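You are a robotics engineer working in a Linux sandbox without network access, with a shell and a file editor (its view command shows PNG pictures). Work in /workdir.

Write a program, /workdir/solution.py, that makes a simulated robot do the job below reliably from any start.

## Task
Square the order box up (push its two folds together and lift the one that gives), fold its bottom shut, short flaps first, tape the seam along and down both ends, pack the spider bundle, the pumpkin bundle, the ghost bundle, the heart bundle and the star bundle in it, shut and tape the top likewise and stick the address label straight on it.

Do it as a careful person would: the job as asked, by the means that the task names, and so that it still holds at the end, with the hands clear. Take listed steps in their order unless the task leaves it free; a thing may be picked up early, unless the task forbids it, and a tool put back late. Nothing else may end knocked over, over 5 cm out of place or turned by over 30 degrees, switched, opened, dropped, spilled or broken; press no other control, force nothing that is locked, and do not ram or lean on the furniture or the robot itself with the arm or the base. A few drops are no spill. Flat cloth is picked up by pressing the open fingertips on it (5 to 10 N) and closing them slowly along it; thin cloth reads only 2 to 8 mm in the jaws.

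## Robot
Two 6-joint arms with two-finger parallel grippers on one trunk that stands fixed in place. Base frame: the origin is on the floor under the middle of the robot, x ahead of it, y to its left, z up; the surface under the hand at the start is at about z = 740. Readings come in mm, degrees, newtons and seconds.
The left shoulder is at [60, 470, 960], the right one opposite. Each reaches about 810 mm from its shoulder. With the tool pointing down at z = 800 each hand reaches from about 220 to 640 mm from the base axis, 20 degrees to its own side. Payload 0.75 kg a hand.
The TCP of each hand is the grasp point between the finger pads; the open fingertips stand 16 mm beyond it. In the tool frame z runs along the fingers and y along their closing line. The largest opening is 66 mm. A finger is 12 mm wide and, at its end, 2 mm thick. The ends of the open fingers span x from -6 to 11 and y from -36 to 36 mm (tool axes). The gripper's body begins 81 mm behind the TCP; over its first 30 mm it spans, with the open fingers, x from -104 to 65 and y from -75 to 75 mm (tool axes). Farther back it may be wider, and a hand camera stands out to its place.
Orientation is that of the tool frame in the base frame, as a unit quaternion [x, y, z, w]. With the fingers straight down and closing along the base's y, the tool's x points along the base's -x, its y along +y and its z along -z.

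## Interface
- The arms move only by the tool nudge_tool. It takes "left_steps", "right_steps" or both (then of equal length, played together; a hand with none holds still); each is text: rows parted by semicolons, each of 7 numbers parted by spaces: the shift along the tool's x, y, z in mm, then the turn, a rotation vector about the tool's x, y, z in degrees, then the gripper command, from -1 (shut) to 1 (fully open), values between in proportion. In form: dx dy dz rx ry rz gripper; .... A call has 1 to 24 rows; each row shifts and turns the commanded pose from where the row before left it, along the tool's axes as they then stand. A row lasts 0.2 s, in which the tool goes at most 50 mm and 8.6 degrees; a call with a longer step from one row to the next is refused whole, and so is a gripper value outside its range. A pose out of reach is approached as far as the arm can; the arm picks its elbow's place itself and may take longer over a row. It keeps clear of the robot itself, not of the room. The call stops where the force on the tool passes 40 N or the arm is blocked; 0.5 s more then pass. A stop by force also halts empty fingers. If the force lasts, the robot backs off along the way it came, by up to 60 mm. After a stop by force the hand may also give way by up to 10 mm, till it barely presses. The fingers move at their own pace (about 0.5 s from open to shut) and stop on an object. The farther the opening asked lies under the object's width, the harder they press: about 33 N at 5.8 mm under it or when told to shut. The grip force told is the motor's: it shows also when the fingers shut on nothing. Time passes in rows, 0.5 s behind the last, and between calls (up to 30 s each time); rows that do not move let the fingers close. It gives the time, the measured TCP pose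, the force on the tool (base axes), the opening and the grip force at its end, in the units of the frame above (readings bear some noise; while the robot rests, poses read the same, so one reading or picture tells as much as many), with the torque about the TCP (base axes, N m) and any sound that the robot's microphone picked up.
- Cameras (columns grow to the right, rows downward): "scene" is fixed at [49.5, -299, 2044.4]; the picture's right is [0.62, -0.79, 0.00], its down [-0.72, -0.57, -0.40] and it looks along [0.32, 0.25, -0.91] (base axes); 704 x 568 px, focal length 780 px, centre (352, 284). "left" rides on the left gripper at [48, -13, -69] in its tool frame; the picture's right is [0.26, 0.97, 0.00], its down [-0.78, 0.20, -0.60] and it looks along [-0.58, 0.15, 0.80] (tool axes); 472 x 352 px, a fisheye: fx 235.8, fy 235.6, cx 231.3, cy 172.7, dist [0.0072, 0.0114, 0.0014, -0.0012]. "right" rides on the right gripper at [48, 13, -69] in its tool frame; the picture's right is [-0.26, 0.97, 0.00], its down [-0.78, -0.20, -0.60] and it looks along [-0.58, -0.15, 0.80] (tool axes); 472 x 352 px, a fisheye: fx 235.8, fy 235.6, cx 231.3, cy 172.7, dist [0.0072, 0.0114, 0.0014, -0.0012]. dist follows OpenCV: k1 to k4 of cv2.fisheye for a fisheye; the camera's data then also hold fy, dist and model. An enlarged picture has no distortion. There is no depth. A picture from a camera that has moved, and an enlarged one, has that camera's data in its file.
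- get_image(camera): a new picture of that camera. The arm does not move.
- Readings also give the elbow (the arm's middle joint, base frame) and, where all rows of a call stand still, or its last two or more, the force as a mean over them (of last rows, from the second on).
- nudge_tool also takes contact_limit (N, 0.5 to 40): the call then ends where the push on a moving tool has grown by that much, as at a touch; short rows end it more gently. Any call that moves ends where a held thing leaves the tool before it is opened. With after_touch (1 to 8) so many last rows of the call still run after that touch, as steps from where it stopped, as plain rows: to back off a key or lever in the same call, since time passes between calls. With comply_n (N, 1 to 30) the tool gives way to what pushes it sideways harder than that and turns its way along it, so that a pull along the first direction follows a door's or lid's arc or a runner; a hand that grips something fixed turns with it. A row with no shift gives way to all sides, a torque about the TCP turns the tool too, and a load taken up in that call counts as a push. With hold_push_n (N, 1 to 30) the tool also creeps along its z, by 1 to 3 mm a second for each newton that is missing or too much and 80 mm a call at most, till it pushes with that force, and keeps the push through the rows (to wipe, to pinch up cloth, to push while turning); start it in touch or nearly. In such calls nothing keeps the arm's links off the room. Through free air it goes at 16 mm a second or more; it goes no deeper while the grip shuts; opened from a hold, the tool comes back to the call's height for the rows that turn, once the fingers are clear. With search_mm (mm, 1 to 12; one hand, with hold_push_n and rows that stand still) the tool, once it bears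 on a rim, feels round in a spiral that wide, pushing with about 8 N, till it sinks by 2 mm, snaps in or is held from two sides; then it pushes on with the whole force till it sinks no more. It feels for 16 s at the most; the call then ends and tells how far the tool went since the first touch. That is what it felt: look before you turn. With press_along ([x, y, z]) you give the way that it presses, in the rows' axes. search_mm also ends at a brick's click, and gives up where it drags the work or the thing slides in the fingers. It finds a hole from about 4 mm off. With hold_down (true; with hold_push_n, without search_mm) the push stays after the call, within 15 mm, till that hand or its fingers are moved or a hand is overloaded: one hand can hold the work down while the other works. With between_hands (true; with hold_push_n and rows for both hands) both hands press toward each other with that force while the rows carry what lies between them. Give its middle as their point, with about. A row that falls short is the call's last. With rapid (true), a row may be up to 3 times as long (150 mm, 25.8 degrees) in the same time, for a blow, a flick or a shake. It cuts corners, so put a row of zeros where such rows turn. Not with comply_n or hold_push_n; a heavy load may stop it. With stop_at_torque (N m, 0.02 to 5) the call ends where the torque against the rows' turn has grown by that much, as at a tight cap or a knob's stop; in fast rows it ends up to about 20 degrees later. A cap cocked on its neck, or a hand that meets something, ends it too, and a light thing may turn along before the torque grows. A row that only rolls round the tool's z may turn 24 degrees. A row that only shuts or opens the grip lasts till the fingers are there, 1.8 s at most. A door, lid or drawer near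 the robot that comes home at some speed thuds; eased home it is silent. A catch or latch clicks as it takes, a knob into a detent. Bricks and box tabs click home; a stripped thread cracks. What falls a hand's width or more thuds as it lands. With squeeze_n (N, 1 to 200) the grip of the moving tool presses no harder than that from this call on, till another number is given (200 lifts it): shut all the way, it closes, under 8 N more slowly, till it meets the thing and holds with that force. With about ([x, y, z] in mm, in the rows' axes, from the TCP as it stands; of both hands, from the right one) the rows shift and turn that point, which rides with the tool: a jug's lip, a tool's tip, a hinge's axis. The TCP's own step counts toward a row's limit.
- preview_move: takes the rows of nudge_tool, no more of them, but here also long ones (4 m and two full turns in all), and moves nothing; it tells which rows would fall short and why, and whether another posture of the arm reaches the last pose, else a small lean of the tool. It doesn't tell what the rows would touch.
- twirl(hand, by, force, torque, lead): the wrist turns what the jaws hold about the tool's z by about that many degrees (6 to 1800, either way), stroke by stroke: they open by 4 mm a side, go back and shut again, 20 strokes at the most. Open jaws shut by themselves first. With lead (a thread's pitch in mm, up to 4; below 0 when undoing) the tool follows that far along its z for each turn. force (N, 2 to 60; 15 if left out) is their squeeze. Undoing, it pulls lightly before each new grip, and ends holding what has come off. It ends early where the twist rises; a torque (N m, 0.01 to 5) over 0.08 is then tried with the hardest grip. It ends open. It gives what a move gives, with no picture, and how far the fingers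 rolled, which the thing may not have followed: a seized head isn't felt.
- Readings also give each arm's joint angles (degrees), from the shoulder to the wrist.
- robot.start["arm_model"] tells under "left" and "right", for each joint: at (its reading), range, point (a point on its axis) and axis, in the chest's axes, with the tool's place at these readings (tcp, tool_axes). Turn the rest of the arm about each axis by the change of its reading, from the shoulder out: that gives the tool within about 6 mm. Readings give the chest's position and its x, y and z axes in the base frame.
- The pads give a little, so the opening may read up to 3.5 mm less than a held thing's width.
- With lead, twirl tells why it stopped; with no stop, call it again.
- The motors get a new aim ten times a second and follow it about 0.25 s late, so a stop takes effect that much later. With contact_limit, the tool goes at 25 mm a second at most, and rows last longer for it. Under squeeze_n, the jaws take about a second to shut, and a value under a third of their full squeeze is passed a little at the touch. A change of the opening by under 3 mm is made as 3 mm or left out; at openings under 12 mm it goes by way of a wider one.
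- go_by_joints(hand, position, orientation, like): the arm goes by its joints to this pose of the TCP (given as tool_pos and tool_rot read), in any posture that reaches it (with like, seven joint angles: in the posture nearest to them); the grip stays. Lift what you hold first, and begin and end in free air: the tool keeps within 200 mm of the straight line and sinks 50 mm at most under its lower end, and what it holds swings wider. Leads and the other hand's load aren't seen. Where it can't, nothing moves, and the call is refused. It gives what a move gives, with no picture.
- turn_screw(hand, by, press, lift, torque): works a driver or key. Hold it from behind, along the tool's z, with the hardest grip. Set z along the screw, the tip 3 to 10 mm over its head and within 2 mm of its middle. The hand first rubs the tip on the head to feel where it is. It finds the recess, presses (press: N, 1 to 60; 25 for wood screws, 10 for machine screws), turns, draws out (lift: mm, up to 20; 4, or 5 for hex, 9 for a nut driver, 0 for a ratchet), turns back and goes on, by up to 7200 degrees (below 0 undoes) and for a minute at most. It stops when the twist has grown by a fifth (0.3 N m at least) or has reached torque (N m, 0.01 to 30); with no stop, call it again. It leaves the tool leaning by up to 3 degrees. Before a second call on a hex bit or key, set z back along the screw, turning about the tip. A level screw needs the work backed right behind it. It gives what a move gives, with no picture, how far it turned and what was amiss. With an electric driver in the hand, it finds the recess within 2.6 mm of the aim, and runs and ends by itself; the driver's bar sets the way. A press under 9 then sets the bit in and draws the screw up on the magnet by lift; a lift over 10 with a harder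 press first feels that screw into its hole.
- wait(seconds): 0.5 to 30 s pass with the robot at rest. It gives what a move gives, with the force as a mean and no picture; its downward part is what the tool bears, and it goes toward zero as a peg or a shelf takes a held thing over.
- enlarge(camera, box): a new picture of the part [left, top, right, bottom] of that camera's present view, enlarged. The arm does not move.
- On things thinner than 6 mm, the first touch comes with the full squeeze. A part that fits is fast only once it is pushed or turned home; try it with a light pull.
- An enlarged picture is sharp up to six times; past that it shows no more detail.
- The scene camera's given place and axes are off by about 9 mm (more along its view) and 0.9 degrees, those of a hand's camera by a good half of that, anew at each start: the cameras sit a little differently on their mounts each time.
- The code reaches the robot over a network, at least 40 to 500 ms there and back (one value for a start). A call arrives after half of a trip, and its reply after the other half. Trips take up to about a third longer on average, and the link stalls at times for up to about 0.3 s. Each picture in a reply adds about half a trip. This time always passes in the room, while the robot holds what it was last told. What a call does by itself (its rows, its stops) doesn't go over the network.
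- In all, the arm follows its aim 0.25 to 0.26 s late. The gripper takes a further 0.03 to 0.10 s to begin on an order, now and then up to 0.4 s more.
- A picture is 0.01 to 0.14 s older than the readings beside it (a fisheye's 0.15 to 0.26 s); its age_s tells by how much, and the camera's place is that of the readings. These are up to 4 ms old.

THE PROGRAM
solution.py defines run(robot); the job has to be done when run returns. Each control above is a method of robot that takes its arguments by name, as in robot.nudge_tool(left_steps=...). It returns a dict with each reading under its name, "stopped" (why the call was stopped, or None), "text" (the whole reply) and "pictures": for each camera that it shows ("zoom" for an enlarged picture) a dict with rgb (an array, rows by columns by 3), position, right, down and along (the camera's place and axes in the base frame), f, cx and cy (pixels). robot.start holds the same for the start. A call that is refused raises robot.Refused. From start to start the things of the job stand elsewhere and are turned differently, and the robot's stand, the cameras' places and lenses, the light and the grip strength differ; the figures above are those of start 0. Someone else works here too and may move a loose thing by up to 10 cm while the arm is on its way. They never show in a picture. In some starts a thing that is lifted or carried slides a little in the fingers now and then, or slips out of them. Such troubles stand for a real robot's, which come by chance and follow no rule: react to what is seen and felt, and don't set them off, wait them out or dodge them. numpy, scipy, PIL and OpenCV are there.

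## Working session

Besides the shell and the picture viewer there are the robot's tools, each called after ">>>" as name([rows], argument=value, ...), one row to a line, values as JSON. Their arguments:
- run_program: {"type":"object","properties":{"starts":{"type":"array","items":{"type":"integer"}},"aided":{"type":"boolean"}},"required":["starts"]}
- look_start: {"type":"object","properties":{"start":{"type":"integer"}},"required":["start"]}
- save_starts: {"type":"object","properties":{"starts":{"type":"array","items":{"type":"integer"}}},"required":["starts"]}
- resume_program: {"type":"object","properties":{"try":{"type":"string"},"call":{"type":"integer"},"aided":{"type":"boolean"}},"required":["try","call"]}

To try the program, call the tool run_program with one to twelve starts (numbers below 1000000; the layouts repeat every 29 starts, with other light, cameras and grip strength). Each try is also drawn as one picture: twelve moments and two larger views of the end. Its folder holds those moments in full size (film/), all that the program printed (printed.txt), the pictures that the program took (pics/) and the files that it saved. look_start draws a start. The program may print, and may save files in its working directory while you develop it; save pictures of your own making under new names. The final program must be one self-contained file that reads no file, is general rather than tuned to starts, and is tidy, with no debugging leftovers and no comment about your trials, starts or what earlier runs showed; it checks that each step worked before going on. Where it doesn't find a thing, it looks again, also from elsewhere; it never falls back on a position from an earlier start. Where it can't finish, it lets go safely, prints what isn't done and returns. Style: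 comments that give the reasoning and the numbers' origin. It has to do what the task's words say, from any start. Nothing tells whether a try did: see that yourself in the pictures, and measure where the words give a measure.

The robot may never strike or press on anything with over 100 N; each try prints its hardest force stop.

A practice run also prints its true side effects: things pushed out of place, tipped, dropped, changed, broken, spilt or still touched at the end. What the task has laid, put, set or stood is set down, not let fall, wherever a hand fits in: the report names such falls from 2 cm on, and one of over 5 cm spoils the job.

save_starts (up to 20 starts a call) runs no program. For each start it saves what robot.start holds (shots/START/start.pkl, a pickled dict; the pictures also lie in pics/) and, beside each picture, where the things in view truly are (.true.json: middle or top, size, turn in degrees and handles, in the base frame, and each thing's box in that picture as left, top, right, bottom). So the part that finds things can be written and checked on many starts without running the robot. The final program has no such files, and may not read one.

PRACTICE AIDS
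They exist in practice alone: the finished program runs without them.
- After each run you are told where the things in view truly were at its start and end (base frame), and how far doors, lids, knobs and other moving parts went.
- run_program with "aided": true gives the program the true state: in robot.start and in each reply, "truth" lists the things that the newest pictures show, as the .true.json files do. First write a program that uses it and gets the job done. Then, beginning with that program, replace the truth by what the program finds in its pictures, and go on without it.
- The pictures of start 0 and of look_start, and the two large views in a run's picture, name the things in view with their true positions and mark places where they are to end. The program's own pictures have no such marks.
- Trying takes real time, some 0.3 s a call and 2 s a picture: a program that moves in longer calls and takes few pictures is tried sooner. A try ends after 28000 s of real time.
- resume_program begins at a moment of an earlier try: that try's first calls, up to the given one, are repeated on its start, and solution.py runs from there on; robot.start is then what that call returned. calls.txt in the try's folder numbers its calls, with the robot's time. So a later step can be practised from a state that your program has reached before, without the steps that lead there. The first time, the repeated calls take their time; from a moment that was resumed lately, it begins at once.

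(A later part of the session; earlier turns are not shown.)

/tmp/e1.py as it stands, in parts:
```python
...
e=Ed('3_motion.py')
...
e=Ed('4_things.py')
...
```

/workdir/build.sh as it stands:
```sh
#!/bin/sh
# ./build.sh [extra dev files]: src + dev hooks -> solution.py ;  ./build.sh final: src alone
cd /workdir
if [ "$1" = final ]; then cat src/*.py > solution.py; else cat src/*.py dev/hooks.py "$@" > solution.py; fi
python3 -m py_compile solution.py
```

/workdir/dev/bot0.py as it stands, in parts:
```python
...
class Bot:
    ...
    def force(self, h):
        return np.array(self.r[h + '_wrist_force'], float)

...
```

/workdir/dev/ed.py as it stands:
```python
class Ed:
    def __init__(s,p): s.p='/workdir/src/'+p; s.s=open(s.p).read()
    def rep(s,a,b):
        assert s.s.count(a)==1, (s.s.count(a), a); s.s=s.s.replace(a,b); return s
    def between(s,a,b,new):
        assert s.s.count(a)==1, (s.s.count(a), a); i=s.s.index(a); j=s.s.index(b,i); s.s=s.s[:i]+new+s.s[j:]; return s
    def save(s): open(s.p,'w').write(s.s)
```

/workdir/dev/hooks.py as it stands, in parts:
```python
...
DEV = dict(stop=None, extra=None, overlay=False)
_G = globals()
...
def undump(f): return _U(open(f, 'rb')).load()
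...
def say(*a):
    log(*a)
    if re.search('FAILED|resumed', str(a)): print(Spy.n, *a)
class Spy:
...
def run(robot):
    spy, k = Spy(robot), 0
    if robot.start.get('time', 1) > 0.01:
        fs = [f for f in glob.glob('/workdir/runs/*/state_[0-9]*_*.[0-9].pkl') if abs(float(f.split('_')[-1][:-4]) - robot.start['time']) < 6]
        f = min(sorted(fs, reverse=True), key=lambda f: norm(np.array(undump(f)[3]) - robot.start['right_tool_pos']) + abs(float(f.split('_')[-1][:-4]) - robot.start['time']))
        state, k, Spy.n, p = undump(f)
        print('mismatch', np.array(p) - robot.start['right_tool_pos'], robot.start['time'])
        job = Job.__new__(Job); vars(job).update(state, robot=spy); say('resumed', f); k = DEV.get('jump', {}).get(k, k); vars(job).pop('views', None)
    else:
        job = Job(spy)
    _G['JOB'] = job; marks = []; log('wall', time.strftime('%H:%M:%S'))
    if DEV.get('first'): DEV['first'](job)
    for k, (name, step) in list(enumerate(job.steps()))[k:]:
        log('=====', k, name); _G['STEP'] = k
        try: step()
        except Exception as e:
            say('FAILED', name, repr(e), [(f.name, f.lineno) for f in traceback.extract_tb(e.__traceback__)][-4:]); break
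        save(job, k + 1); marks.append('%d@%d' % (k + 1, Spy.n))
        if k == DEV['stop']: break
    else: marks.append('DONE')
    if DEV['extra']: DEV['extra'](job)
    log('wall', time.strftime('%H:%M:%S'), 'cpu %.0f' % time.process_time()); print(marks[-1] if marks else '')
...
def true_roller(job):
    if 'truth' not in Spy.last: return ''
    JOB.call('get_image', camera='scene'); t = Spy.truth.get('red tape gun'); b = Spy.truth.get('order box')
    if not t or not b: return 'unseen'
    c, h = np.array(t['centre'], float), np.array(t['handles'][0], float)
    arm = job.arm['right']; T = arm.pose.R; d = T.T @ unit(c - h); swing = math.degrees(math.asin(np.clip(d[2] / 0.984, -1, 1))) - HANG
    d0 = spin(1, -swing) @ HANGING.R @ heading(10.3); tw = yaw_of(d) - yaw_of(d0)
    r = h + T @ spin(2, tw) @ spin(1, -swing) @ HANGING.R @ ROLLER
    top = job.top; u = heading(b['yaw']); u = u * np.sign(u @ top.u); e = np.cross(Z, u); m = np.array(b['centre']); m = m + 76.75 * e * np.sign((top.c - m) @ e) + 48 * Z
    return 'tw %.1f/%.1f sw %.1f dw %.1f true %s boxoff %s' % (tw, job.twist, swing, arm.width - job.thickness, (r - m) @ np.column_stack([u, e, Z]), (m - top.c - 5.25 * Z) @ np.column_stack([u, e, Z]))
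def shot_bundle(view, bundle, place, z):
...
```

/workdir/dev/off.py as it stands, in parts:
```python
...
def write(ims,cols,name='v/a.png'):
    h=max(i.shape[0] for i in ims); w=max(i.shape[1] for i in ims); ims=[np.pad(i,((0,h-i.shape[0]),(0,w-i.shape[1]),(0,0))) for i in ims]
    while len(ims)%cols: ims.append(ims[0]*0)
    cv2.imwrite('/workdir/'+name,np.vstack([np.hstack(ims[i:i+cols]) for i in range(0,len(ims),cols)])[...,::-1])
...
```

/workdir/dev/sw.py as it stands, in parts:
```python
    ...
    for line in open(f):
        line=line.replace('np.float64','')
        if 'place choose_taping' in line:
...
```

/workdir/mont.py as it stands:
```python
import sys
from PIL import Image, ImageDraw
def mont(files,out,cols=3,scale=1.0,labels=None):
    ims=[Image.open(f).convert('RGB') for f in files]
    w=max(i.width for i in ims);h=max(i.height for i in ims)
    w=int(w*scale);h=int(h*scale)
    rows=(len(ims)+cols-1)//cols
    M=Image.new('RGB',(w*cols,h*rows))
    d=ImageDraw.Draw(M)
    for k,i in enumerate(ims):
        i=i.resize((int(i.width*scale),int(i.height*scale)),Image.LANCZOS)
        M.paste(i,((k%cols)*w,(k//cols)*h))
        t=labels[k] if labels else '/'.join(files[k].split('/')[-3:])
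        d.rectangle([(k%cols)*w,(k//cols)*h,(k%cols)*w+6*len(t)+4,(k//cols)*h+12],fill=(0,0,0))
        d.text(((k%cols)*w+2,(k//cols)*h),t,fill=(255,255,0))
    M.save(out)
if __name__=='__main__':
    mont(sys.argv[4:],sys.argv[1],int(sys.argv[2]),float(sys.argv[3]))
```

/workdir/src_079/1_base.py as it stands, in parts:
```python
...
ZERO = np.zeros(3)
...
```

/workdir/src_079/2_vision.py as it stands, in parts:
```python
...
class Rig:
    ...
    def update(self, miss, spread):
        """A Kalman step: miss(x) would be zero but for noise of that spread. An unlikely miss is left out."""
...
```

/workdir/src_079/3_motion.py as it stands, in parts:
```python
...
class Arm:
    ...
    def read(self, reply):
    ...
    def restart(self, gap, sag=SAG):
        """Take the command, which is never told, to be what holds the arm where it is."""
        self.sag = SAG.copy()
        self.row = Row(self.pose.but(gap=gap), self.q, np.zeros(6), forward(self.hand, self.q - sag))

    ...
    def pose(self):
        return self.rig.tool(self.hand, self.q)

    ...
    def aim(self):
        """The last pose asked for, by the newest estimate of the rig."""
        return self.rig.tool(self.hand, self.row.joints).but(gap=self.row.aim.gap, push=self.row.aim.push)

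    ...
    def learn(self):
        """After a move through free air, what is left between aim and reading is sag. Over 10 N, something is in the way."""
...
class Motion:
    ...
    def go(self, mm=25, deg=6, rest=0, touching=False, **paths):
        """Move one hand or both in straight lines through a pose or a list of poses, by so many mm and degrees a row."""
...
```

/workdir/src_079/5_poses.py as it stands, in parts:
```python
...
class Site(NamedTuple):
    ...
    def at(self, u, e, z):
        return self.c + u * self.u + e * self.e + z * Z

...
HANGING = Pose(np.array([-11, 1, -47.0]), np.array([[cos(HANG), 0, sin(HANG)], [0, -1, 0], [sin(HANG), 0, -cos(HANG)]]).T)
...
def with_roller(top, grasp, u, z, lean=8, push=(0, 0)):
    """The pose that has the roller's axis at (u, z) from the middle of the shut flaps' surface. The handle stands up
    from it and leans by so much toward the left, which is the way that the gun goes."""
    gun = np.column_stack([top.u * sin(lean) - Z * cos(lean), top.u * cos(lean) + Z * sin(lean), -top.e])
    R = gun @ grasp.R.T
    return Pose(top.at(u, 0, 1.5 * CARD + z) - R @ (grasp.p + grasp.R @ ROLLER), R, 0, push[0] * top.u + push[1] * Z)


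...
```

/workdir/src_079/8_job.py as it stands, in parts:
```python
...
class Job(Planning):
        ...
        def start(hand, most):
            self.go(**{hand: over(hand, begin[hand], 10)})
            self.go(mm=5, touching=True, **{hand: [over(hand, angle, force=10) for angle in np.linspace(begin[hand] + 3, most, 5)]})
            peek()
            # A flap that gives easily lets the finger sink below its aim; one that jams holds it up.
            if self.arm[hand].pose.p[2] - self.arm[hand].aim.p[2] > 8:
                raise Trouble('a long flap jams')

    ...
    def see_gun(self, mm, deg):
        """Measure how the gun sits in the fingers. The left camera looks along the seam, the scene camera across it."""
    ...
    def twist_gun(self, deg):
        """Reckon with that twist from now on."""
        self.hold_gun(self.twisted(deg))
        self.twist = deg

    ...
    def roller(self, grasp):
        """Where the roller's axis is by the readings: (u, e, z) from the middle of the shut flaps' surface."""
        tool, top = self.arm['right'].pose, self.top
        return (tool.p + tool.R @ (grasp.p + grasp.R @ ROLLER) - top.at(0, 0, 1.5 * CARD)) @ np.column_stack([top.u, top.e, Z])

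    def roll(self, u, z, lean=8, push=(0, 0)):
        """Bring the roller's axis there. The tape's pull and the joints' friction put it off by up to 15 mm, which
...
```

```bash
cd /workdir; ls runs/079_start43/*.pkl; awk '$1>=255 && $1<=268' runs/079_start43/log.txt | grep -v "fit " | sed 's/np.float64//g' | cut -c1-150; sed -n 255,268p runs/079_start43/calls.txt | cut -c1-100
python3 - <<'EOF'
exec(open('/workdir/dev/ed.py').read())
s=open('/workdir/dev/hooks.py').read()
s=s.replace("""    if robot.start.get('time', 1) > 0.01:
        fs =""","""    if DEV.get('state'):
        state, k, _, p = undump(DEV['state']); Spy.n = DEV.get('n', 0)
        job = Job.__new__(Job); vars(job).update(state, robot=spy)
        for arm in job.arm.values(): arm.read(robot.start); arm.restart(arm.row.aim.gap)
        _G['JOB'] = job; _G['STEP'] = k
        try: DEV['only'](job)
        except Exception as e: say('FAILED', repr(e), [(f.name, f.lineno) for f in traceback.extract_tb(e.__traceback__)][-4:])
        return
    if robot.start.get('time', 1) > 0.01:
        fs =""")
s=s.replace("""    return 'tw %.1f/%.1f sw""","""    _G['SLIP'] = HANGING.R.T @ (T.T @ (h - arm.pose.p) - HANGING.p)
    return 'tw %.1f/%.1f sw""")
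open('/workdir/dev/hooks.py','w').write(s)
EOF
```

```text
runs/079_start43/state_101_195.6.pkl
runs/079_start43/state_119_225.6.pkl
runs/079_start43/state_138_273.4.pkl
runs/079_start43/state_176_361.3.pkl
runs/079_start43/state_191_390.2.pkl
runs/079_start43/state_203_419.2.pkl
runs/079_start43/state_294_539.2.pkl
runs/079_start43/state_317_602.4.pkl
runs/079_start43/state_31_73.9.pkl
runs/079_start43/state_326_627.7.pkl
runs/079_start43/state_421_753.8.pkl
runs/079_start43/state_447_820.8.pkl
runs/079_start43/state_457_847.5.pkl
runs/079_start43/state_552_971.8.pkl
runs/079_start43/state_86_166.5.pkl
255   !! heard: rip, rip
255 tape_along/roll r [ 335  -32 1119] err [-0.7 -3.1 -4.3] F [-1 -5  0] w 22 q [ 68   5  81 -27  57  15]
256 roll (-64, 12.0, 18, (0, -7)) [-62.8   1.8  13.7] [2.9 8.  4.6] 2 tw -1.0/-4.5 sw 0.7 dw 0.0 true [-60.7  -2.6  11.2] boxoff [-6.1  5.4  0.3]
257   !! heard: rip, rip
257 tape_along/roll r [ 281    3 1112] err [-2.2 -1.4 -4.1] F [ 0 -6  2] w 22 q [ 79  10  78 -40  64  25]
258 roll (-98, 12.0, 26, (0, -7)) [-99.8   2.3  13.4] [4.2 6.4 4.6] 1 tw -0.8/-4.5 sw 0.7 dw 0.0 true [-97.8  -2.   11. ] boxoff [-6.1  5.4  0.3]
259 tape_left_end/roll r [ 233   35 1105] err [-4.3  1.7 -3.5] F [ 1 -6 -7] w 22 q [ 90  18  72 -55  74  30]
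260 tape_left_end/roll r [ 237   31 1104] err [-3.5  3.8 -7.4] F [ 0  8 -2] w 22 q [ 90  18  73 -55  74  29]
261 roll (-104, 30, 42, (0, 0)) [-103.5    1.9   27.3] [9.6 1.8 9.2] 0 tw 0.4/-4.5 sw 1.0 dw 0.0 true [-102.9   -1.    22.8] boxoff [-6.1  5.4  0.3]
262 tape_left_end/roll r [ 163   75 1052] err [-5.3  1.  -5. ] F [ 2 -8 -6] w 22 q [101  35  63 -70  86  26]
263 roll (-139.5, 22, 62, (0, 0)) [-139.2   -1.1   20.5] [ 9.4  2.5 10.2] 0 tw 0.2/0.0 sw 1.1 dw 0.0 true [-129.5   -6.8   23.9] boxoff [-6.1  5.4  0.
266 roller [-138.4   -1.3   20.6] tw 0.2/0.0 sw 1.1 dw 0.0 true [-129.5   -6.8   23.9] boxoff [-6.1  5.4  0.3]
267 tape_left_end/roll r [ 161   80 1002] err [-4.9  0.3 -5.9] F [ 0  1 -2] w 22 q [101  40  66 -71  85  31]
268 roll (-139.5, -22, 64, (0, 0)) [-138.9   -0.9  -24. ] [ 9.   3.2 11.6] 0 tw 0.9/0.0 sw 0.6 dw 0.0 true [-131.4   -7.6  -22.5] boxoff [-6.1  5.4  0
255 488.7 s nudge_tool
256 488.9 s get_image
257 492.2 s nudge_tool
258 492.5 s get_image
259 495.4 s nudge_tool
260 496.5 s nudge_tool
261 496.8 s get_image
262 501.0 s nudge_tool
263 501.3 s get_image
264 501.6 s get_image
265 502.0 s enlarge
266 502.6 s get_image
267 505.3 s nudge_tool
268 505.5 s get_image
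```

```bash
cd /workdir; grep gunfit runs/079_start43/log.txt | head -4; ls runs/079_start43/fit_26*; python3 mont.py v/a.png 2 1 runs/079_start43/fit_265_l.jpg runs/079_start43/fit_265_s.jpg $(ls runs/079_start40/fit_6[0-9][0-9]_l.jpg | tail -1) ; grep gunfit runs/079_start40/log.txt; ./pc 079_start43 264 265
```

```text
214 gunfit True 114 0.63 [-2.4 -4.4  1.4 -1.6  0.   0.2]
218 gunfit False 118 0.57 [-0.  -0.9  0.  -0.2 -0.1  0.5]
239 gunfit True 128 0.66 [ 3.2 -0.1  3.2 -0.3 -1.   2.1]
265 gunfit False 350 0.47 [ 2.1 -0.1 -0.9  0.7 -0.5  0.6]
runs/079_start43/fit_265_l.jpg
runs/079_start43/fit_265_s.jpg
194 gunfit False 178 0.51 [-3.4 -0.8 -2.  -0.1 -0.3  0.4]
198 gunfit False 203 0.56 [ 2.5 -0.6  2.2  0.1 -0.3 -0.1]
218 gunfit False 229 0.53 [ 3.4  1.   3.1 -1.  -1.6  2.3]
244 gunfit False 104 0.51 [ 3.7  0.8  0.8 -5.3  5.1 -2.6]
624 gunfit False 167 0.60 [ 1.2  0.2 -2.1 -0.6  1.8 -0.7]
628 gunfit False 183 0.56 [ 0.2 -1.1 -0.7 -0.2 -0.1 -0.3]
649 gunfit False 175 0.44 [ 3.4 -0.9  2.3 -2.1  0.2 -1.4]
679 gunfit False 134 0.60 [ 1.7 -0.  -2.4 -1.8  4.9 -1.1]Traceback (most recent call last):
  File "/workdir/./pc", line 5, in <module>
    pc=[int(c[0]) for c in map(str.split,open(d+'/calls.txt')) if c[3] in ('get_image','enlarge')]
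                                         ~~~~^^^^^^^^^^^^^^^^
FileNotFoundError: [Errno 2] No such file or directory: '/workdir/runs/079_startstart43/calls.txt'
```

View /workdir/v/a.png

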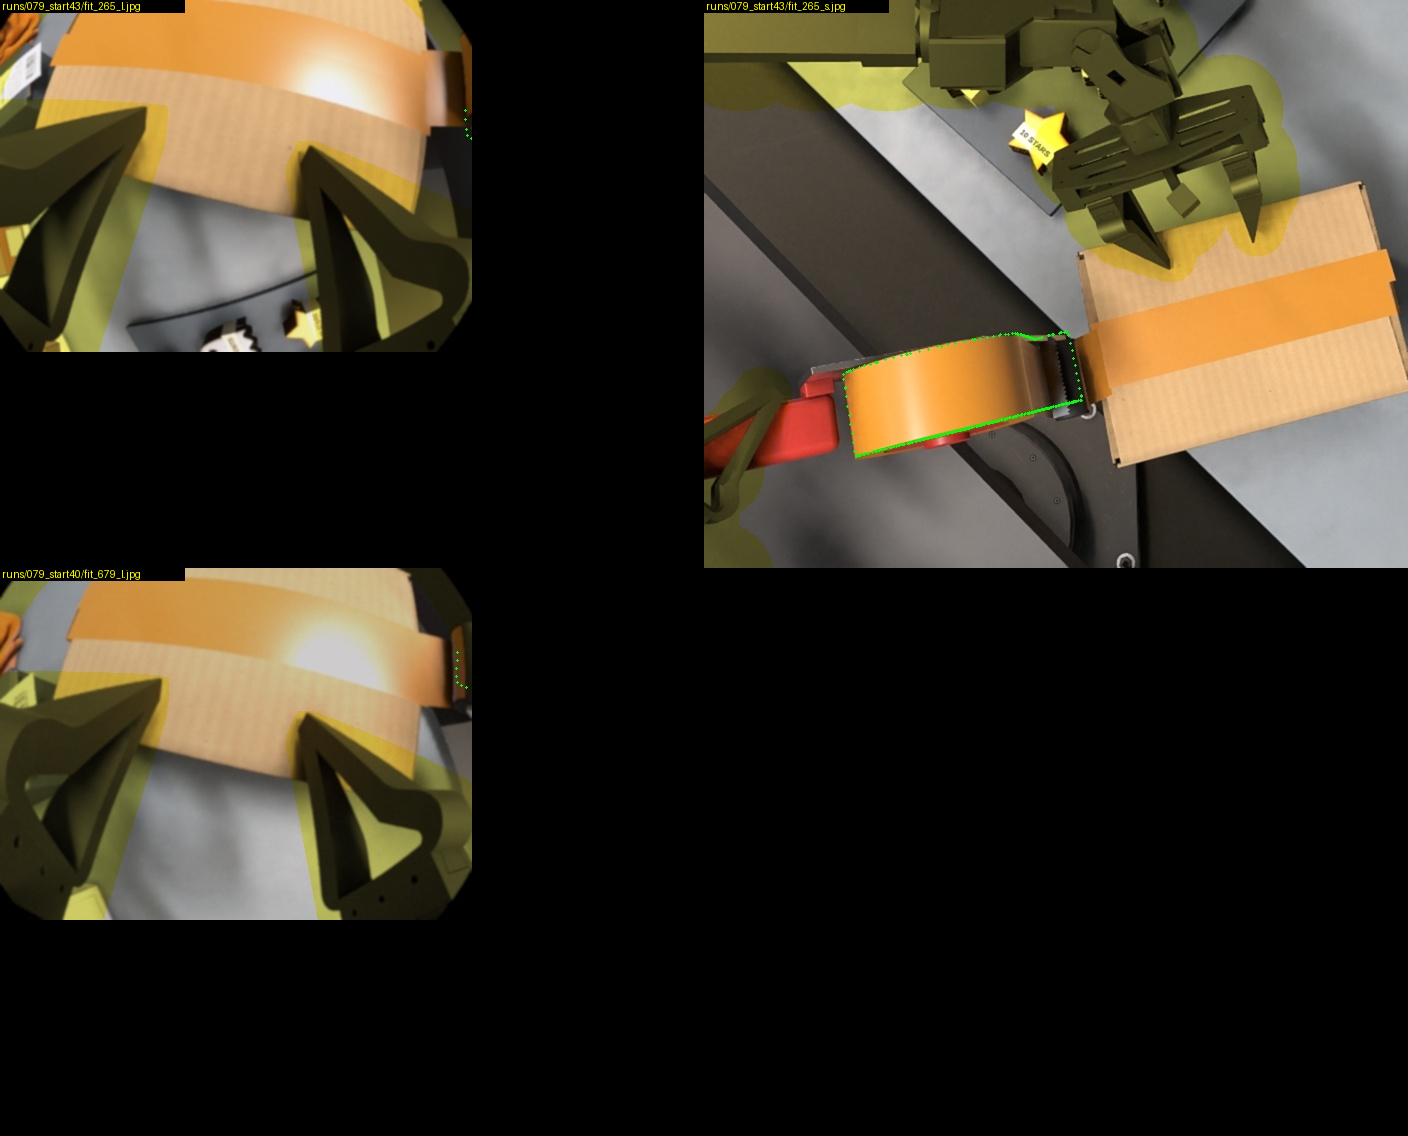

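```bash
cd /workdir; for s in 30 31 32 34 36 37 38 40 41 43 48 55; do echo -n "$s: "; grep -E " roll \(135.5, -50| roll \(-104, 30" runs/079_start$s/log.txt | sed 's/.*boxoff//' | tr -s ' ' | tr '\n' ' ' | cut -c1-200; echo; done; grep -n "^HALF_LONG\|^CARD\|^FLAP\|^SHORT_HINGE\|^LONG_HINGE\|HALF_LONG, " src/2_vision.py | head -3;  awk '$1>=200 && $1<=250' runs/079_start43/log.txt | grep " fit " | cut -c1-200
```

```text
30:  [2.8 8.7 0.3]  [3.1 5.6 0.3]  [ 4.9 6.1 -1.2]  [ 5.7 5.1 -1.2] 

31:  [-1. 2.6 0.3]  [-1.5 0.6 0.3]  [ 0.3 0.7 -1.2]  [ 0.4 -0.1 -1.2]  [ 0.7 0.1 -1.2]  [ 0.4 -0.9 -1.2] 

32:  [-4.2 5.5 0.3]  [-3.9 2.9 0.3]  [-3.6 3. -1.2]  [-3.3 1.3 -1.2]  [-3.4 1.9 -1.2]  [-4.1 1.3 -1.2]  [-4. 2.1 -1.2]  [-4.1 1. -1.2] 

34:  [0.2 6.9 0.3]  [-1.3 8.9 0.3]  [-0.4 5.2 1.3]  [-0.4 7.9 0.3]  [-0. 2.7 0.3]  [ 1.7 4.6 -1.2]  [ 0.9 4.5 -1.2] 

36:  [0.5 2.9 0.3]  [-0.5 2.3 1.3]  [ 2.5 1.3 -1.2]  [ 0.2 1.6 -1.2] 

37:  [2.8 4.8 0.3]  [1.1 5.6 0.3]  [2.3 3. 0.3]  [-0. 4.7 1.3]  [ 4.9 1.9 -1.2]  [ 3.6 1.5 -1.2]  [ 4.9 1.3 -1.2]  [ 3.5 1.8 -1.2]  [ 5. 1.6 -1.2]  [ 3.5 1.7 -1.2] 

38:  [2.2 2.5 0.3]  [0.8 2.9 1.3]  [2.2 1.2 0.3]  [ 1.7 -0.8 1.3]  [ 4.4 1.1 -1.2]  [ 4.2 0.9 -1.2] 

40:  [-1. 1.5 0.3]  [-1.8 -1.8 0.3]  [-0.1 -3.2 -1.2]  [ 0.4 -3.4 -1.2] 

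41:  [-4.1 0.1 0.3]  [-4.9 -3.6 0.3]  [-3.5 0.3 0.3]  [-5.5 -2.3 0.3]  [-3.2 0.1 -1.2]  [-3.3 -0.7 -1.2] 

43:  [-4.8 5.1 0.3]  [-6.1 5.4 0.3]  [-4.3 5.8 0.3]  [-5.2 1.6 0.3]  [-4.1 5.6 0.3]  [-4.6 6.4 0.3] 

48:  [1.6 9.7 0.3]  [0.7 9.4 0.3]  [ 2.1 9. -1.2]  [ 2. 8.1 -1.2]  [ 3.3 8.5 -1.2]  [ 1.9 8.1 -1.2]  [ 1.7 8.5 -1.2]  [ 1.9 8.1 -1.2] 

55:  [-1.8 6.4 0.3]  [-3.1 2.5 0.3]  [-1.6 4. 0.3]  [-2. 3.2 0.3] 

337:HALF_LONG, HALF_WIDE, CARD, FLAP = 110.0, 75.0, 3.5, 75.0
338:LONG_HINGE, SHORT_HINGE = 46.5, 42.75       # from the walls' middle
375:        sides = ((-HALF_WIDE * across, X, HALF_LONG, LONG_HINGE), (HALF_LONG * X, across, HALF_WIDE, SHORT_HINGE),
206   fit l+s ok  159 0.88 s0 [ 394.7 -109.2  -34. ] shear 88 [53. 89. 53. 88.] | wall [ 349.2 -171.   860.7] | true front [ 351. -168.  861.] yaw -33.0 tilt 90 bb=53 b=93 fb=53 lb=89 l=87 rb=89 r=87
209   fit l+s ok  102 0.76 s1 [ 396.  -107.5  -34. ] shear 88 [90. 90. 90. 90.] | wall [ 350.4 -169.3  860.7] | true front [ 352. -166.  861.] yaw -33.0 tilt 90 bb=90 b=93 fb=90 lb=90 l=87 rb=90 r=87
250   fit s BAD 42 0.45 s0 [ 396.  -107.5  -34. ] shear 88 [90. 90. 90. 90.] | wall [ 350.4 -169.3  860.7] | true front [ 352. -165.  861.] yaw -33.0 tilt 90 bb=90 b=92 fb=90 lb=90 l=88 rb=90 r=88
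```

```bash
cd /workdir; sed -n 1,330p src/2_vision.py
```

```text
# ---------------------------------------------------------------- pictures

class View:
    """A picture with its lens. An 'eye' is the camera's Pose, its axes right, down and along."""

    def __init__(self, camera, picture):
        self.camera = camera
        self.rgb = balanced(cv2.GaussianBlur(picture['rgb'].astype(np.float32), (0, 0), 0.7))
        u, _, v = np.linalg.svd(np.column_stack([picture['right'], picture['down'], picture['along']]))
        self.told = Pose(np.array(picture['position'], float), u @ v)
        self.focal = np.array([picture['f'], picture.get('fy', picture['f'])])
        self.centre = np.array([picture['cx'], picture['cy']])
        self.bulge = [*picture['dist'][::-1], 1] if picture.get('model') == 'fisheye' else None
        self.eye = self.told
        self.joints, self.play = None, 0
        self.free = np.ones(self.rgb.shape[:2], np.float32)

    def pixels(self, points, eye=None):
        eye = eye or self.eye
        d = (points - eye.p) @ eye.R
        if self.bulge is None:
            return self.centre + self.focal * d[..., :2] / np.maximum(d[..., 2:], 1)
        r = norm(d[..., :2])[..., None] + 1e-9
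        t = np.minimum(np.arctan2(r, d[..., 2:]), 1.6)
        return self.centre + self.focal * d[..., :2] / r * t * np.polyval(self.bulge, t * t)

    def rays(self, pixels, eye=None):
        a = (pixels - self.centre) / self.focal
        r = norm(a)[..., None] + 1e-9
        t = np.arctan(r)
        if self.bulge is not None:
            for _ in range(4):
                t = np.minimum(r, 1.6) / np.polyval(self.bulge, t * t)
        return np.concatenate([a / r * np.sin(t), np.cos(t)], axis=-1) @ (eye or self.eye).R.T

    def hide(self, points, grow):
        """Mark the hull of these points as showing the robot."""
        hull = np.zeros(self.free.shape, np.uint8)
        cv2.fillConvexPoly(hull, cv2.convexHull(self.pixels(points, self.told).round().astype(np.int32)), 1)
        self.free[cv2.dilate(hull, np.ones((grow, grow), np.uint8)) > 0] = 0

    def hide_balls(self, middles, radii):
        off = middles - self.eye.p
        for px, size, ahead in zip(self.pixels(middles), radii / norm(off), unit(off) @ self.eye.R[:, 2]):
            if ahead > 0.2:
                cv2.circle(self.free, tuple(px.round().astype(int)), int(self.focal[0] * min(size, 0.8)), 0, -1)

    def sample(self, pixels):
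        """Colours at an array of pixels; NaN outside the picture and on the robot."""
        pixels = pixels.astype(np.float32)
        colour, free = (cv2.remap(image, pixels[..., 0], pixels[..., 1], cv2.INTER_LINEAR) for image in (self.rgb, self.free))
        return np.where(free[..., None] > 0.99, colour, np.nan)


def log_ratio(rgb, a, b):
    """Ratios of channels hardly change with shade; the 8 grey levels calm the noise in the dark."""
    return np.log((rgb[..., a] + 8) / (rgb[..., b] + 8))


def balanced(rgb):
    """Take out colour cast and exposure: what is bright and nearly grey, mostly the table, becomes a grey of 140."""
    some = rgb[::4, ::4].reshape(-1, 3)
    grey = some[(np.abs(log_ratio(some, 0, 2)) < 0.26) & (some.min(1) > 85)]
    if len(grey) < 200:
        return rgb
    brightness = grey.mean(1, keepdims=True)
    return rgb / np.median(grey / brightness, axis=0) * (140 / np.median(brightness))


def ramp(value, low, high):
    return np.clip((value - low) / (high - low), 0, 1)


def card_like(rgb):
    """ln(red/blue) is within 0.15 of zero for the grey table, and 0.5 to 1 for card."""
    return ramp(log_ratio(rgb, 0, 2), 0.05, 0.55)


def red_like(rgb):
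    """The gun's red falls off from red to green only; card and orange cloth fall off evenly down to blue."""
    return ramp(log_ratio(rgb, 0, 1) - log_ratio(rgb, 1, 2), 0.2, 0.6)


def tape_like(rgb):
    """ln(green/blue) is about 0.4 for card and over 1 for the orange tape."""
    return ramp(log_ratio(rgb, 1, 2), 0.4, 0.9)


def paper_like(rgb):
    return ramp(rgb.min(-1), 100, 175)


def board_like(rgb):
    """Darker than the table, or coloured like a bundle."""
    return np.maximum(1 - ramp(rgb.mean(-1), 88, 118), ramp(log_ratio(rgb, 0, 2), 0.1, 0.3))


class Outline(NamedTuple):
    """Points on a model's outline: on which solid, where on it, and their pixels and outward normals."""
    solid: np.ndarray
    spot: np.ndarray
    pixel: np.ndarray
    normal: np.ndarray

    def points(self, solids):
        return solids.middle[self.solid] + (solids.axes[self.solid] @ self.spot[..., None])[..., 0]

    def only(self, keep):
        return Outline(*(column[keep] for column in self))


def outline_of(solids, view, eye, spacing=8):
    """Sample every edge of the solids, and keep what has solid on one side in the picture and none on the other."""
    rows = []
    for k, half in enumerate(solids.half):
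        for a in range(3):
            n = int(2 * half[a] / spacing)
            for signs in itertools.product((-1, 1), repeat=2):
                spot = np.roll(np.column_stack([(np.arange(n) * 2 + 1) / max(n, 1) - 1, np.tile(signs, (n, 1))]), a, axis=1)
                rows.append(np.column_stack([np.full(n, k), np.full(n, a), spot * half]))
    rows = np.vstack(rows)
    solid, axis = rows[:, :2].astype(int).T
    points = Outline(solid, rows[:, 2:], None, None).points(solids)
    pixel = view.pixels(points, eye)
    normal = unit((view.pixels(points + solids.axes[solid, :, axis], eye) - pixel)[:, ::-1] * [1, -1] + 1e-9)
    line = Outline(solid, rows[:, 2:], pixel, normal).only(np.isfinite(view.sample(pixel[None])[0, :, 0]))
    if not len(line.solid):
        return line
    probes = line.pixel[:, None] + np.array([-4, -0.4, 0.4, 4])[:, None] * line.normal[:, None]
    covered = np.isfinite(solids.depth(eye.p, view.rays(probes, eye)))
    inward = (covered == [0, 0, 1, 1]).all(1)
    line.normal[inward] *= -1
    return line.only(inward | (covered == [1, 1, 0, 0]).all(1))


def find_edges(view, line, likeness, reach):
    """Move each outline point along its normal to the nearest step from the thing to something else."""
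    s = np.arange(-reach - 3, reach + 3.1, 0.5)
    rgb = view.sample(line.pixel[:, None] + s[:, None] * line.normal[:, None])
    windows = np.lib.stride_tricks.sliding_window_view(rgb, 13, axis=1)
    inner, outer = windows[..., :4].mean(-1), windows[..., -4:].mean(-1)
    step = np.nan_to_num(likeness(inner) - likeness(outer)) > 0.4
    # The edge lies where the colour is halfway between both sides: the area under the profile tells where.
    change = (inner - outer)[..., None]
    share = ((windows - outer[..., None]) * change).sum(2) / ((change ** 2).sum(2) + 1e-6)
    off = np.nan_to_num(share.sum(-1) / 2 - 3.25, nan=9)
    cost = np.where(step & (np.abs(off) < 0.6), np.abs(s[6:-6] + off), np.inf)
    rows, best = np.arange(len(cost)), cost.argmin(1)
    found = line._replace(pixel=line.pixel + (s[6:-6][best] + off[rows, best])[:, None] * line.normal)
    return found.only(np.isfinite(cost[rows, best]))


class Fit(NamedTuple):
    x: np.ndarray
    covariance: np.ndarray
    points: int         # outline points in sight
    share: float        # the part of them that lies on an edge in the picture
    surprise: float     # how far the result is from the prior, as a squared Mahalanobis distance

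    @property
    def good(self):
        return self.points > 25 and self.share > 0.6 and self.surprise < 60


def fit_outline(views, solids_at, eyes_at, likeness, prior, covariance, start=None, reaches=(20, 13, 8, 5, 3, 3)):
    """Bring a model's outline onto the edges in the views, weighed against a Gaussian prior on its parameters.

    The search for edges narrows from round to round, and what stays far off counts less and less.
    """
    x = np.array(prior if start is None else start, float)
    information = np.linalg.inv(covariance)
    for reach in reaches:
        solids, eyes = solids_at(x), eyes_at(x)
        lines = [outline_of(solids, view, eye) for view, eye in zip(views, eyes)]
        edges = [find_edges(view, line, likeness, reach) if len(line.solid) else line for view, line in zip(views, lines)]

        def misses(x):
            solids = solids_at(x)
            return np.concatenate([((view.pixels(edge.points(solids), eye) - edge.pixel) * edge.normal).sum(1)
                                   for view, eye, edge in zip(views, eyes_at(x), edges)])

        miss = misses(x)
        slope = np.column_stack([(misses(x + 0.01 * e) - miss) / 0.01 for e in np.eye(len(x))])
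        scale, step = max(reach / 4, 0.8), np.zeros(len(x))
        for _ in range(6):
            weight = 1 / (1 + ((miss + slope @ step) / scale) ** 2) / max(scale, 2) ** 2
            normal = slope.T @ (slope * weight[:, None]) + information
            step = -np.linalg.solve(normal, slope.T @ (weight * miss) + information @ (x - prior))
        x += step
    points = sum(len(line.solid) for line in lines)
    share = (np.abs(miss + slope @ step) < 1.5).sum() / max(points, 1)
    return Fit(x, np.linalg.inv(normal), points, share, (x - prior) @ information @ (x - prior))


def rough_shift(views, solids, middle, likeness, mm, deg):
    """Try shifts and turns of a thing on the table; gives (x, y, yaw) of the one whose outline shows best."""
    shifts = np.linspace(-mm, mm, 2 * math.ceil(mm / 7) + 1)
    shifts = np.array(list(itertools.product(shifts, shifts, [0])))
    yaws = np.linspace(-deg, deg, 2 * math.ceil(deg / 4) + 1)
    score = -0.02 * (norm(shifts) / mm)[None] - 0.02 * np.abs(yaws / deg)[:, None]
    for view in views:
        line = outline_of(solids, view, view.eye, 16)
        if len(line.solid) < 5:
            continue
        points = line.points(solids)
        # Probes 6 mm to either side of the outline, fixed to the thing, bridge the gaps of the grid.
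        aside = view.rays(line.pixel + line.normal) - view.rays(line.pixel)
        for i, yaw in enumerate(yaws):
            inner, outer = (likeness(view.sample(view.pixels(
                (points + side * unit(aside) - middle) @ spin(2, yaw).T + middle + shifts[:, None]))) for side in (-6, 6))
            score[i] += np.nan_to_num(inner - outer).mean(1)
    i, j = np.unravel_index(score.argmax(), score.shape)
    return np.array([*shifts[j, :2], yaws[i]])


class Plan:
    """Views laid onto a level plane, so that lengths and angles on it can be read off."""

    def __init__(self, views, middle, size, mm):
        self.mm, self.origin = mm, np.array([middle[0] - size[0] / 2, middle[1] - size[1] / 2, middle[2]])
        i, j = np.meshgrid(np.arange(0, size[0], mm), np.arange(0, size[1], mm))
        points = self.points = self.origin + np.stack([i, j, 0 * i], axis=-1)
        self.rgb, best = np.full(points.shape, np.nan, np.float32), np.zeros(i.shape)
        for view in views:
            # Each point is taken from the view that looks down on it most steeply.
            rgb, steep = view.sample(view.pixels(points)), unit(view.eye.p - points)[..., 2]
            better = np.isfinite(rgb[..., 0]) & (steep > best)
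            self.rgb[better], best[better] = rgb[better], steep[better]

    def point(self, column, row):
        return self.origin + [column * self.mm, row * self.mm, 0]

    def best_match(self, image, polygons, yaws, rim=14, depth=200, within=math.inf):
        """Place (x, y, yaw) and score (1 at best) where the image is 0 on a rim round the polygons, and 1 that deep in.
        It is sought within so many mm of the plan's middle."""
        image = np.nan_to_num(2 * image - 1).astype(np.float32)
        allowed = (norm(self.points - self.points.mean((0, 1))) < within).astype(np.uint8)
        r = int((max(norm(polygon).max() for polygon in polygons) + rim) / self.mm) + 2
        inside = np.zeros((8 * r + 4, 8 * r + 4), np.uint8)         # drawn four times as fine
        for polygon in polygons:
            cv2.fillPoly(inside, [(4 * (polygon / self.mm + r) + 1.5).round().astype(np.int32)], 1)
        around = (cv2.distanceTransform(1 - inside, cv2.DIST_L2, 5) < 4 * rim / self.mm) & (inside == 0)
        inside = inside * (cv2.distanceTransform(inside, cv2.DIST_L2, 5) < 4 * depth / self.mm)
        kernel = cv2.resize(8 * (inside / inside.sum() - around / around.sum()), None, fx=0.25, fy=0.25, interpolation=cv2.INTER_AREA)
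        best = (None, -2)
        for yaw in yaws:
            turned = cv2.warpAffine(kernel, cv2.getRotationMatrix2D((r, r), -float(yaw), 1), kernel.shape)
            _, score, _, at = cv2.minMaxLoc(cv2.filter2D(image, -1, turned, borderType=cv2.BORDER_CONSTANT), allowed)
            if score > best[1]:
                best = (np.array([*self.point(*at)[:2], yaw]), score)
        return best


def at_place(solids, place):
    return solids.placed(np.array([*place[:2], 0]), spin(2, place[2]))


def refine(views, solids, likeness, place):
    """The place (x, y, yaw) of a thing from its outline, starting some mm off; None if the outline does not show."""
    fit = fit_outline(views, lambda x: at_place(solids, x), lambda x: [view.eye for view in views], likeness,
                      place, np.diag([15.0, 15.0, 6.0]) ** 2, reaches=(13, 8, 5, 3, 3))
    return fit.x if fit.good else None


# ---------------------------------------------------------------- what is known of the robot's errors and the box

# Where the top corner of an open finger shows in its camera, on the plane of the fingertips (tool axes).
FINGER_CORNER = np.array([8.2, 33.6, 0.0])


class Rig:
    """One Gaussian estimate of the errors in the readings, and of where the box stands.

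    The box has known sizes and stands on a known table, so every picture of it measures the camera's true pose.
    For each arm: offsets of the six joints, shift and turn of the shoulder, shift and turn of the camera's mount.
    The spreads follow the robot's description (some mm, and 2 to 6 degrees at the hand, mostly from the wrist).
    """
    PART = {'left': np.arange(18), 'right': np.arange(18, 36), 'scene': np.arange(36, 42), 'box': np.arange(42, 45)}
    ARM_SPREAD = [0.8, 0.6, 0.6, 2.2, 1.8, 1.8, 4, 4, 4, 0.5, 0.8, 0.3, 5, 5, 5, 0.4, 0.4, 0.4]
    PLAY = 0.25     # degrees by which each joint may lie off its reading from one picture to the next

    def __init__(self):
        self.x = np.zeros(45)
        self.covariance = np.diag(np.array(2 * self.ARM_SPREAD + [9, 9, 14, 0.6, 0.6, 0.6] + [100, 100, 30], float) ** 2)

    def tool(self, hand, q, x=None):
        """Where the fingertips truly are when the joints read q."""
        error = (self.x if x is None else x)[self.PART[hand]]
        pose, base = forward(hand, q + error[:6]), turn(error[9:12])
        return Pose(SHOULDER[hand] + error[6:9] + base @ (pose.p - SHOULDER[hand]), base @ pose.R)

    def joints(self, hand, pose):
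        """What the joints will read when the fingertips truly are at this pose; None if it is out of reach."""
        error = self.x[self.PART[hand]]
        back = turn(-error[9:12])
        q = inverse(hand, Pose(SHOULDER[hand] + back @ (pose.p - SHOULDER[hand] - error[6:9]), back @ pose.R))
        return None if q is None else q - error[:6]

    def eye(self, view, x=None, play=0):
        error = (self.x if x is None else x)[self.PART[view.camera]]
        if view.camera == 'scene':
            return Pose(view.told.p + error[:3], turn(error[3:]) @ view.told.R)
        read, true = forward(view.camera, view.joints), self.tool(view.camera, view.joints + play, x)
        return Pose(true.p + true.R @ (read.R.T @ (view.told.p - read.p) + error[12:15]),
                    true.R @ turn(error[15:]) @ read.R.T @ view.told.R)

    def update(self, miss, spread):
        """A Kalman step: miss(x) would be zero but for noise of that spread. An unlikely miss is left out."""
        now = miss(self.x)
        slope = np.column_stack([(miss(self.x + 0.01 * e) - now) / 0.01 for e in np.eye(len(self.x))])
        weight = np.linalg.inv(slope @ self.covariance @ slope.T + spread ** 2 * np.eye(len(now)))
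        if now @ weight @ now < 25:
            gain = self.covariance @ slope.T @ weight
            self.x -= gain @ now
            self.covariance -= gain @ slope @ self.covariance

    def see_fingers(self, views):
        """The open fingers' top corners tell how the camera sits. Only the fingers are dark in all of the views."""
        view, read = views[0], forward(views[0].camera, views[0].joints)
        brightest = np.max([v.rgb.mean(-1) / np.percentile(v.rgb, 75) for v in views], axis=0).astype(np.float32)
        for side in (-1, 1):
            spots = np.stack(np.meshgrid(np.arange(-14, 32, 0.2), side * np.arange(12, 64, 0.2), 0, indexing='ij'), -1)[:, :, 0]
            pixels = view.pixels(read.p + spots @ read.R.T, view.told).astype(np.float32)
            shade = cv2.remap(brightest, pixels[..., 0], pixels[..., 1], cv2.INTER_LINEAR)
            patches = cv2.connectedComponents(np.uint8(shade < np.percentile(shade, (3, 60)).mean()))[1]
            finger = patches == np.bincount(patches[patches > 0], minlength=1).argmax()
            corner = pixels[finger][(spots[finger] @ [1, -0.2 * side, 0]).argmax()]

            def miss(x):
                tool = self.tool(view.camera, view.joints, x)
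```

```bash
cd /workdir; cat > dev/s.py <<'EOF'
DEV['state']='/workdir/runs/079_start43/state_203_419.2.pkl'; DEV['n']=266
def line(job, tag):
    a=job.arm['right']; heard=re.findall(r'heard: (.*)',Spy.last['text']); F=a.force@job.top.u
    t=true_roller(job).split(' boxoff')[0]
    print(tag,'read',job.roller(job.grasp),'F%.0f'%F,t,'slip',SLIP,*heard)
def dab(job,z,lean,tw,e=0,us=range(-126,-95,3)):
    job.twist_gun(job.twist*0.4); job.roll(-140,z,lean); line(job,'off')
    job.twist_gun(tw)
    top=job.top._replace(c=job.top.at(*job.drift)+e*job.top.e)
    for u in us:
        job.go(mm=6,deg=3,touching=True,right=with_roller(top,job.grasp,u,z,lean)); line(job,'u%d'%u)
def only(job):
    job.box.flaps=np.full(4,90.0); job.place=[396,-107.5,-34]; job.drift=ZERO
    job.arm['right'].learn(); job.see_gun(6,3); job.see_gun(4,2); line(job,'start')
    dab(job,-22,64,0,6)
    job.twist_gun(5); job.roll(-140,-22,64); job.see_gun(4,4); line(job,'seen')
    dab(job,-48,64,8,6)
DEV['only']=only
EOF
./build.sh dev/s.py
```

```text
(no output)
```

>>> resume_program(try="079_start43", call=266, aided=true)

```text
start 43: the program ran to its end; ended at 547 s after 64 calls; force stops 0; side effects: order carton back bottom is still touched; tape gun is still touched; picture: runs/080_start43/film.png
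truly, at the start (base frame, mm): spider bundle middle [592.0, 190.0, 769.0], turned -89.0 degrees; order box inside top [443.0, -61.0, 818.0], turned -95.0 degrees; pumpkin bundle middle [499.0, 235.0, 769.0], turned -89.0 degrees; ghost bundle middle [501.0, 141.0, 769.0], turned -89.0 degrees; heart bundle middle [404.0, 233.0, 769.0], turned -89.0 degrees; star bundle middle [406.0, 139.0, 769.0], turned -89.0 degrees; address label middle [665.0, -283.0, 815.0], turned -90.0 degrees; order box back bottom flap middle [387.0, -207.0, 751.0], turned to 0.0 degrees (shut 90.0, open 0.0); order box front bottom flap middle [399.0, -57.0, 742.0], turned to 0.0 degrees (shut 90.0, open 0.0); order box left bottom flap middle [406.0, -23.0, 748.0], turned to 0.0 degrees (shut 90.0, open 0.0); order picking board middle [497.0, 188.0, 747.0], turned -89.0 degrees; order box back wall middle [470.0, -214.0, 751.0], turned to 178.0 degrees (shut 90.0, open 0.0); order box left wall middle [486.0, -29.0, 748.0], turned to 2.0 degrees (shut 90.0, open 0.0); dust cap middle [585.0, 360.0, 760.0], turned -90.0 degrees; order box left top flap middle [566.0, -36.0, 748.0], turned to 0.0 degrees (shut 90.0, open 0.0); order box back top flap middle [554.0, -221.0, 751.0], turned to 0.0 degrees (shut 90.0, open 0.0)
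truly, at the end (base frame, mm): order box middle [353.0, -164.0, 861.0], turned -33.0 degrees; spider bundle middle [592.0, 190.0, 769.0], turned -89.0 degrees; order box inside top [395.0, -99.0, 901.0], turned -33.0 degrees; pumpkin bundle middle [499.0, 235.0, 769.0], turned -89.0 degrees; ghost bundle middle [501.0, 141.0, 769.0], turned -89.0 degrees; heart bundle middle [404.0, 233.0, 769.0], turned -89.0 degrees; star bundle middle [407.0, 138.0, 769.0], turned -89.0 degrees; address label middle [665.0, -283.0, 815.0], turned -90.0 degrees; order box back bottom flap middle [421.0, -70.0, 907.0], turned to 90.3 degrees (shut 90.0, open 0.0); order box back wall middle [442.0, -38.0, 861.0], turned to 92.4 degrees (shut 90.0, open 0.0); order box left bottom flap middle [335.0, -62.0, 903.0], turned to 90.1 degrees (shut 90.0, open 0.0); red tape gun middle [209.0, 22.0, 965.0], turned -38.0 degrees; order box front bottom flap middle [374.0, -132.0, 907.0], turned to 90.1 degrees (shut 90.0, open 0.0); order box right bottom flap middle [460.0, -140.0, 903.0], turned to 90.0 degrees (shut 90.0, open 0.0); order box left wall middle [304.0, -40.0, 861.0], turned to 87.6 degrees (shut 90.0, open 0.0); order box right wall middle [491.0, -162.0, 861.0], turned to 87.6 degrees (shut 90.0, open 0.0)
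truly, parts that move: order box back bottom flap turns from 90 (shut) to 0 (open) degrees: 0 at the start, -6.8 to 90.4 on the way, 90.3 at the end; order box front bottom flap turns from 90 (shut) to 0 (open) degrees: 0 at the start, -0.6 to 90.4 on the way, 90.1 at the end; order box left bottom flap turns from 90 (shut) to 0 (open) degrees: 0 at the start, -37.6 to 142.3 on the way, 90.1 at the end; order box back wall turns from 90 (shut) to 0 (open) degrees: 178 at the start, 45 to 178 on the way, 92.4 at the end; order box left wall turns from 90 (shut) to 0 (open) degrees: 2 at the start, 2 to 135 on the way, 87.6 at the end; order box left top flap turns from 90 (shut) to 0 (open) degrees: 0 at the start, 0 to 0 on the way, 0 at the end; order box back top flap turns from 90 (shut) to 0 (open) degrees: 0 at the start, -1.3 to 2.9 on the way, 2.5 at the end; order box front top flap turns from 90 (shut) to 0 (open) degrees: 0 at the start, -2.3 to 3.7 on the way, -1.7 at the end
123.6    5.   -30.8] F-8 tw 1.9/0.0 sw 0.9 dw 0.0 true [-122.3   -0.2  -32.8] slip [3.6 1.4 0.6]
u-117 read [-121.9    5.7  -30.9] F-7 tw 3.3/0.0 sw 0.6 dw 0.0 true [-122.4    0.6  -36.2] slip [4.1 1.3 0. ]
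u-114 read [-120.     6.5  -31.3] F-9 tw 4.0/0.0 sw -0.1 dw 0.0 true [-122.3   -0.8  -37.3] slip [ 3.2  1.9 -0.5]
u-111 read [-118.     5.9  -32.6] F-9 tw 4.8/0.0 sw -0.9 dw 0.3 true [-121.2   -4.1  -40.3] slip [ 3.7  2.2 -0.8]
u-108 read [-116.     6.1  -32.1] F-9 tw 6.5/0.0 sw -0.3 dw 0.3 true [-121.4   -0.7  -43.5] slip [ 4.1  2.6 -0.2]
u-105 read [-112.7    6.9  -31.7] F-10 tw 8.3/0.0 sw -1.3 dw 0.7 true [-121.1   -2.3  -46.8] slip [ 4.4  3.2 -1. ]
u-102 read [-112.5    6.5  -31.3] F-10 tw 8.6/0.0 sw -0.6 dw 1.1 true [-121.1    0.1  -46.4] slip [ 4.3  3.7 -0.5] snap, rip
u-99 read [-112.5    6.7  -33. ] F-10 tw 8.8/0.0 sw -0.8 dw 0.7 true [-122.    -0.3  -48.1] slip [ 3.8  3.8 -0.5]
u-96 read [-110.9    7.5  -33.7] F-12 tw 8.8/0.0 sw -1.3 dw 1.1 true [-120.4   -1.5  -49.7] slip [ 4.4  3.1 -0.8]
seen read [-138.8   -8.   -23.8] F6 tw 8.6/5.0 sw -2.0 dw 0.7 true [-141.2  -14.1  -30.2] slip [ 4.   3.5 -0.8]
off read [-137.8   -0.9  -50.2] F2 tw 8.8/2.0 sw -1.5 dw 0.7 true [-144.6   -4.5  -62.5] slip [ 3.8  4.  -0.5]
u-126 read [-126.1    7.2  -48.1] F-7 tw 8.9/8.0 sw -1.9 dw 0.7 true [-124.7   -0.1  -48.9] slip [ 3.4  3.8 -1. ]
u-123 read [-125.8    7.   -48.4] F-7 tw 8.0/8.0 sw -1.6 dw 0.7 true [-122.9    0.2  -48.1] slip [ 3.7  2.6 -1. ]
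u-120 read [-125.7    7.6  -48.9] F-8 tw 8.7/8.0 sw -2.0 dw 0.7 true [-123.2   -0.6  -49.6] slip [ 4.2  3.4 -0.9]
u-117 read [-125.7    7.4  -49. ] F-9 tw 8.1/8.0 sw -1.5 dw 0.7 true [-122.4    1.5  -48.5] slip [ 4.1  3.2 -1.1]
u-114 read [-125.8    7.7  -50.4] F-11 tw 8.0/8.0 sw -2.2 dw 0.7 true [-123.1   -1.2  -49.1] slip [ 3.3  3.4 -1.2]
u-111 read [-125.7    8.   -51.4] F-12 tw 8.6/8.0 sw -2.3 dw 0.7 true [-123.    -0.9  -52. ] slip [ 4.3  3.3 -1.2]
u-108 read [-124.6    8.8  -50.7] F-12 tw 8.4/8.0 sw -2.9 dw 0.7 true [-122.1   -2.4  -51.6] slip [ 4.2  2.4 -1.6]
u-105 read [-123.7    9.   -51.8] F-12 tw 9.5/8.0 sw -3.7 dw 1.1 true [-123.7   -4.8  -54.7] slip [ 4.2  3.1 -2.7]
u-102 read [-122.     8.4  -52.6] F-14 tw 9.4/8.0 sw -4.5 dw 1.1 true [-122.7   -8.5  -54.8] slip [ 3.5  3.1 -3. ]
u-99 read [-121.8    9.2  -52.7] F-14 tw 9.9/8.0 sw -4.8 dw 1.1 true [-123.5   -8.7  -55.7] slip [ 3.2  3.2 -2.6]
u-96 read [-120.3    9.6  -52.3] F-14 tw 10.0/8.0 sw -5.2 dw 1.5 true [-122.6  -10.4  -56.2] slip [ 3.2  2.3 -2.4]
```

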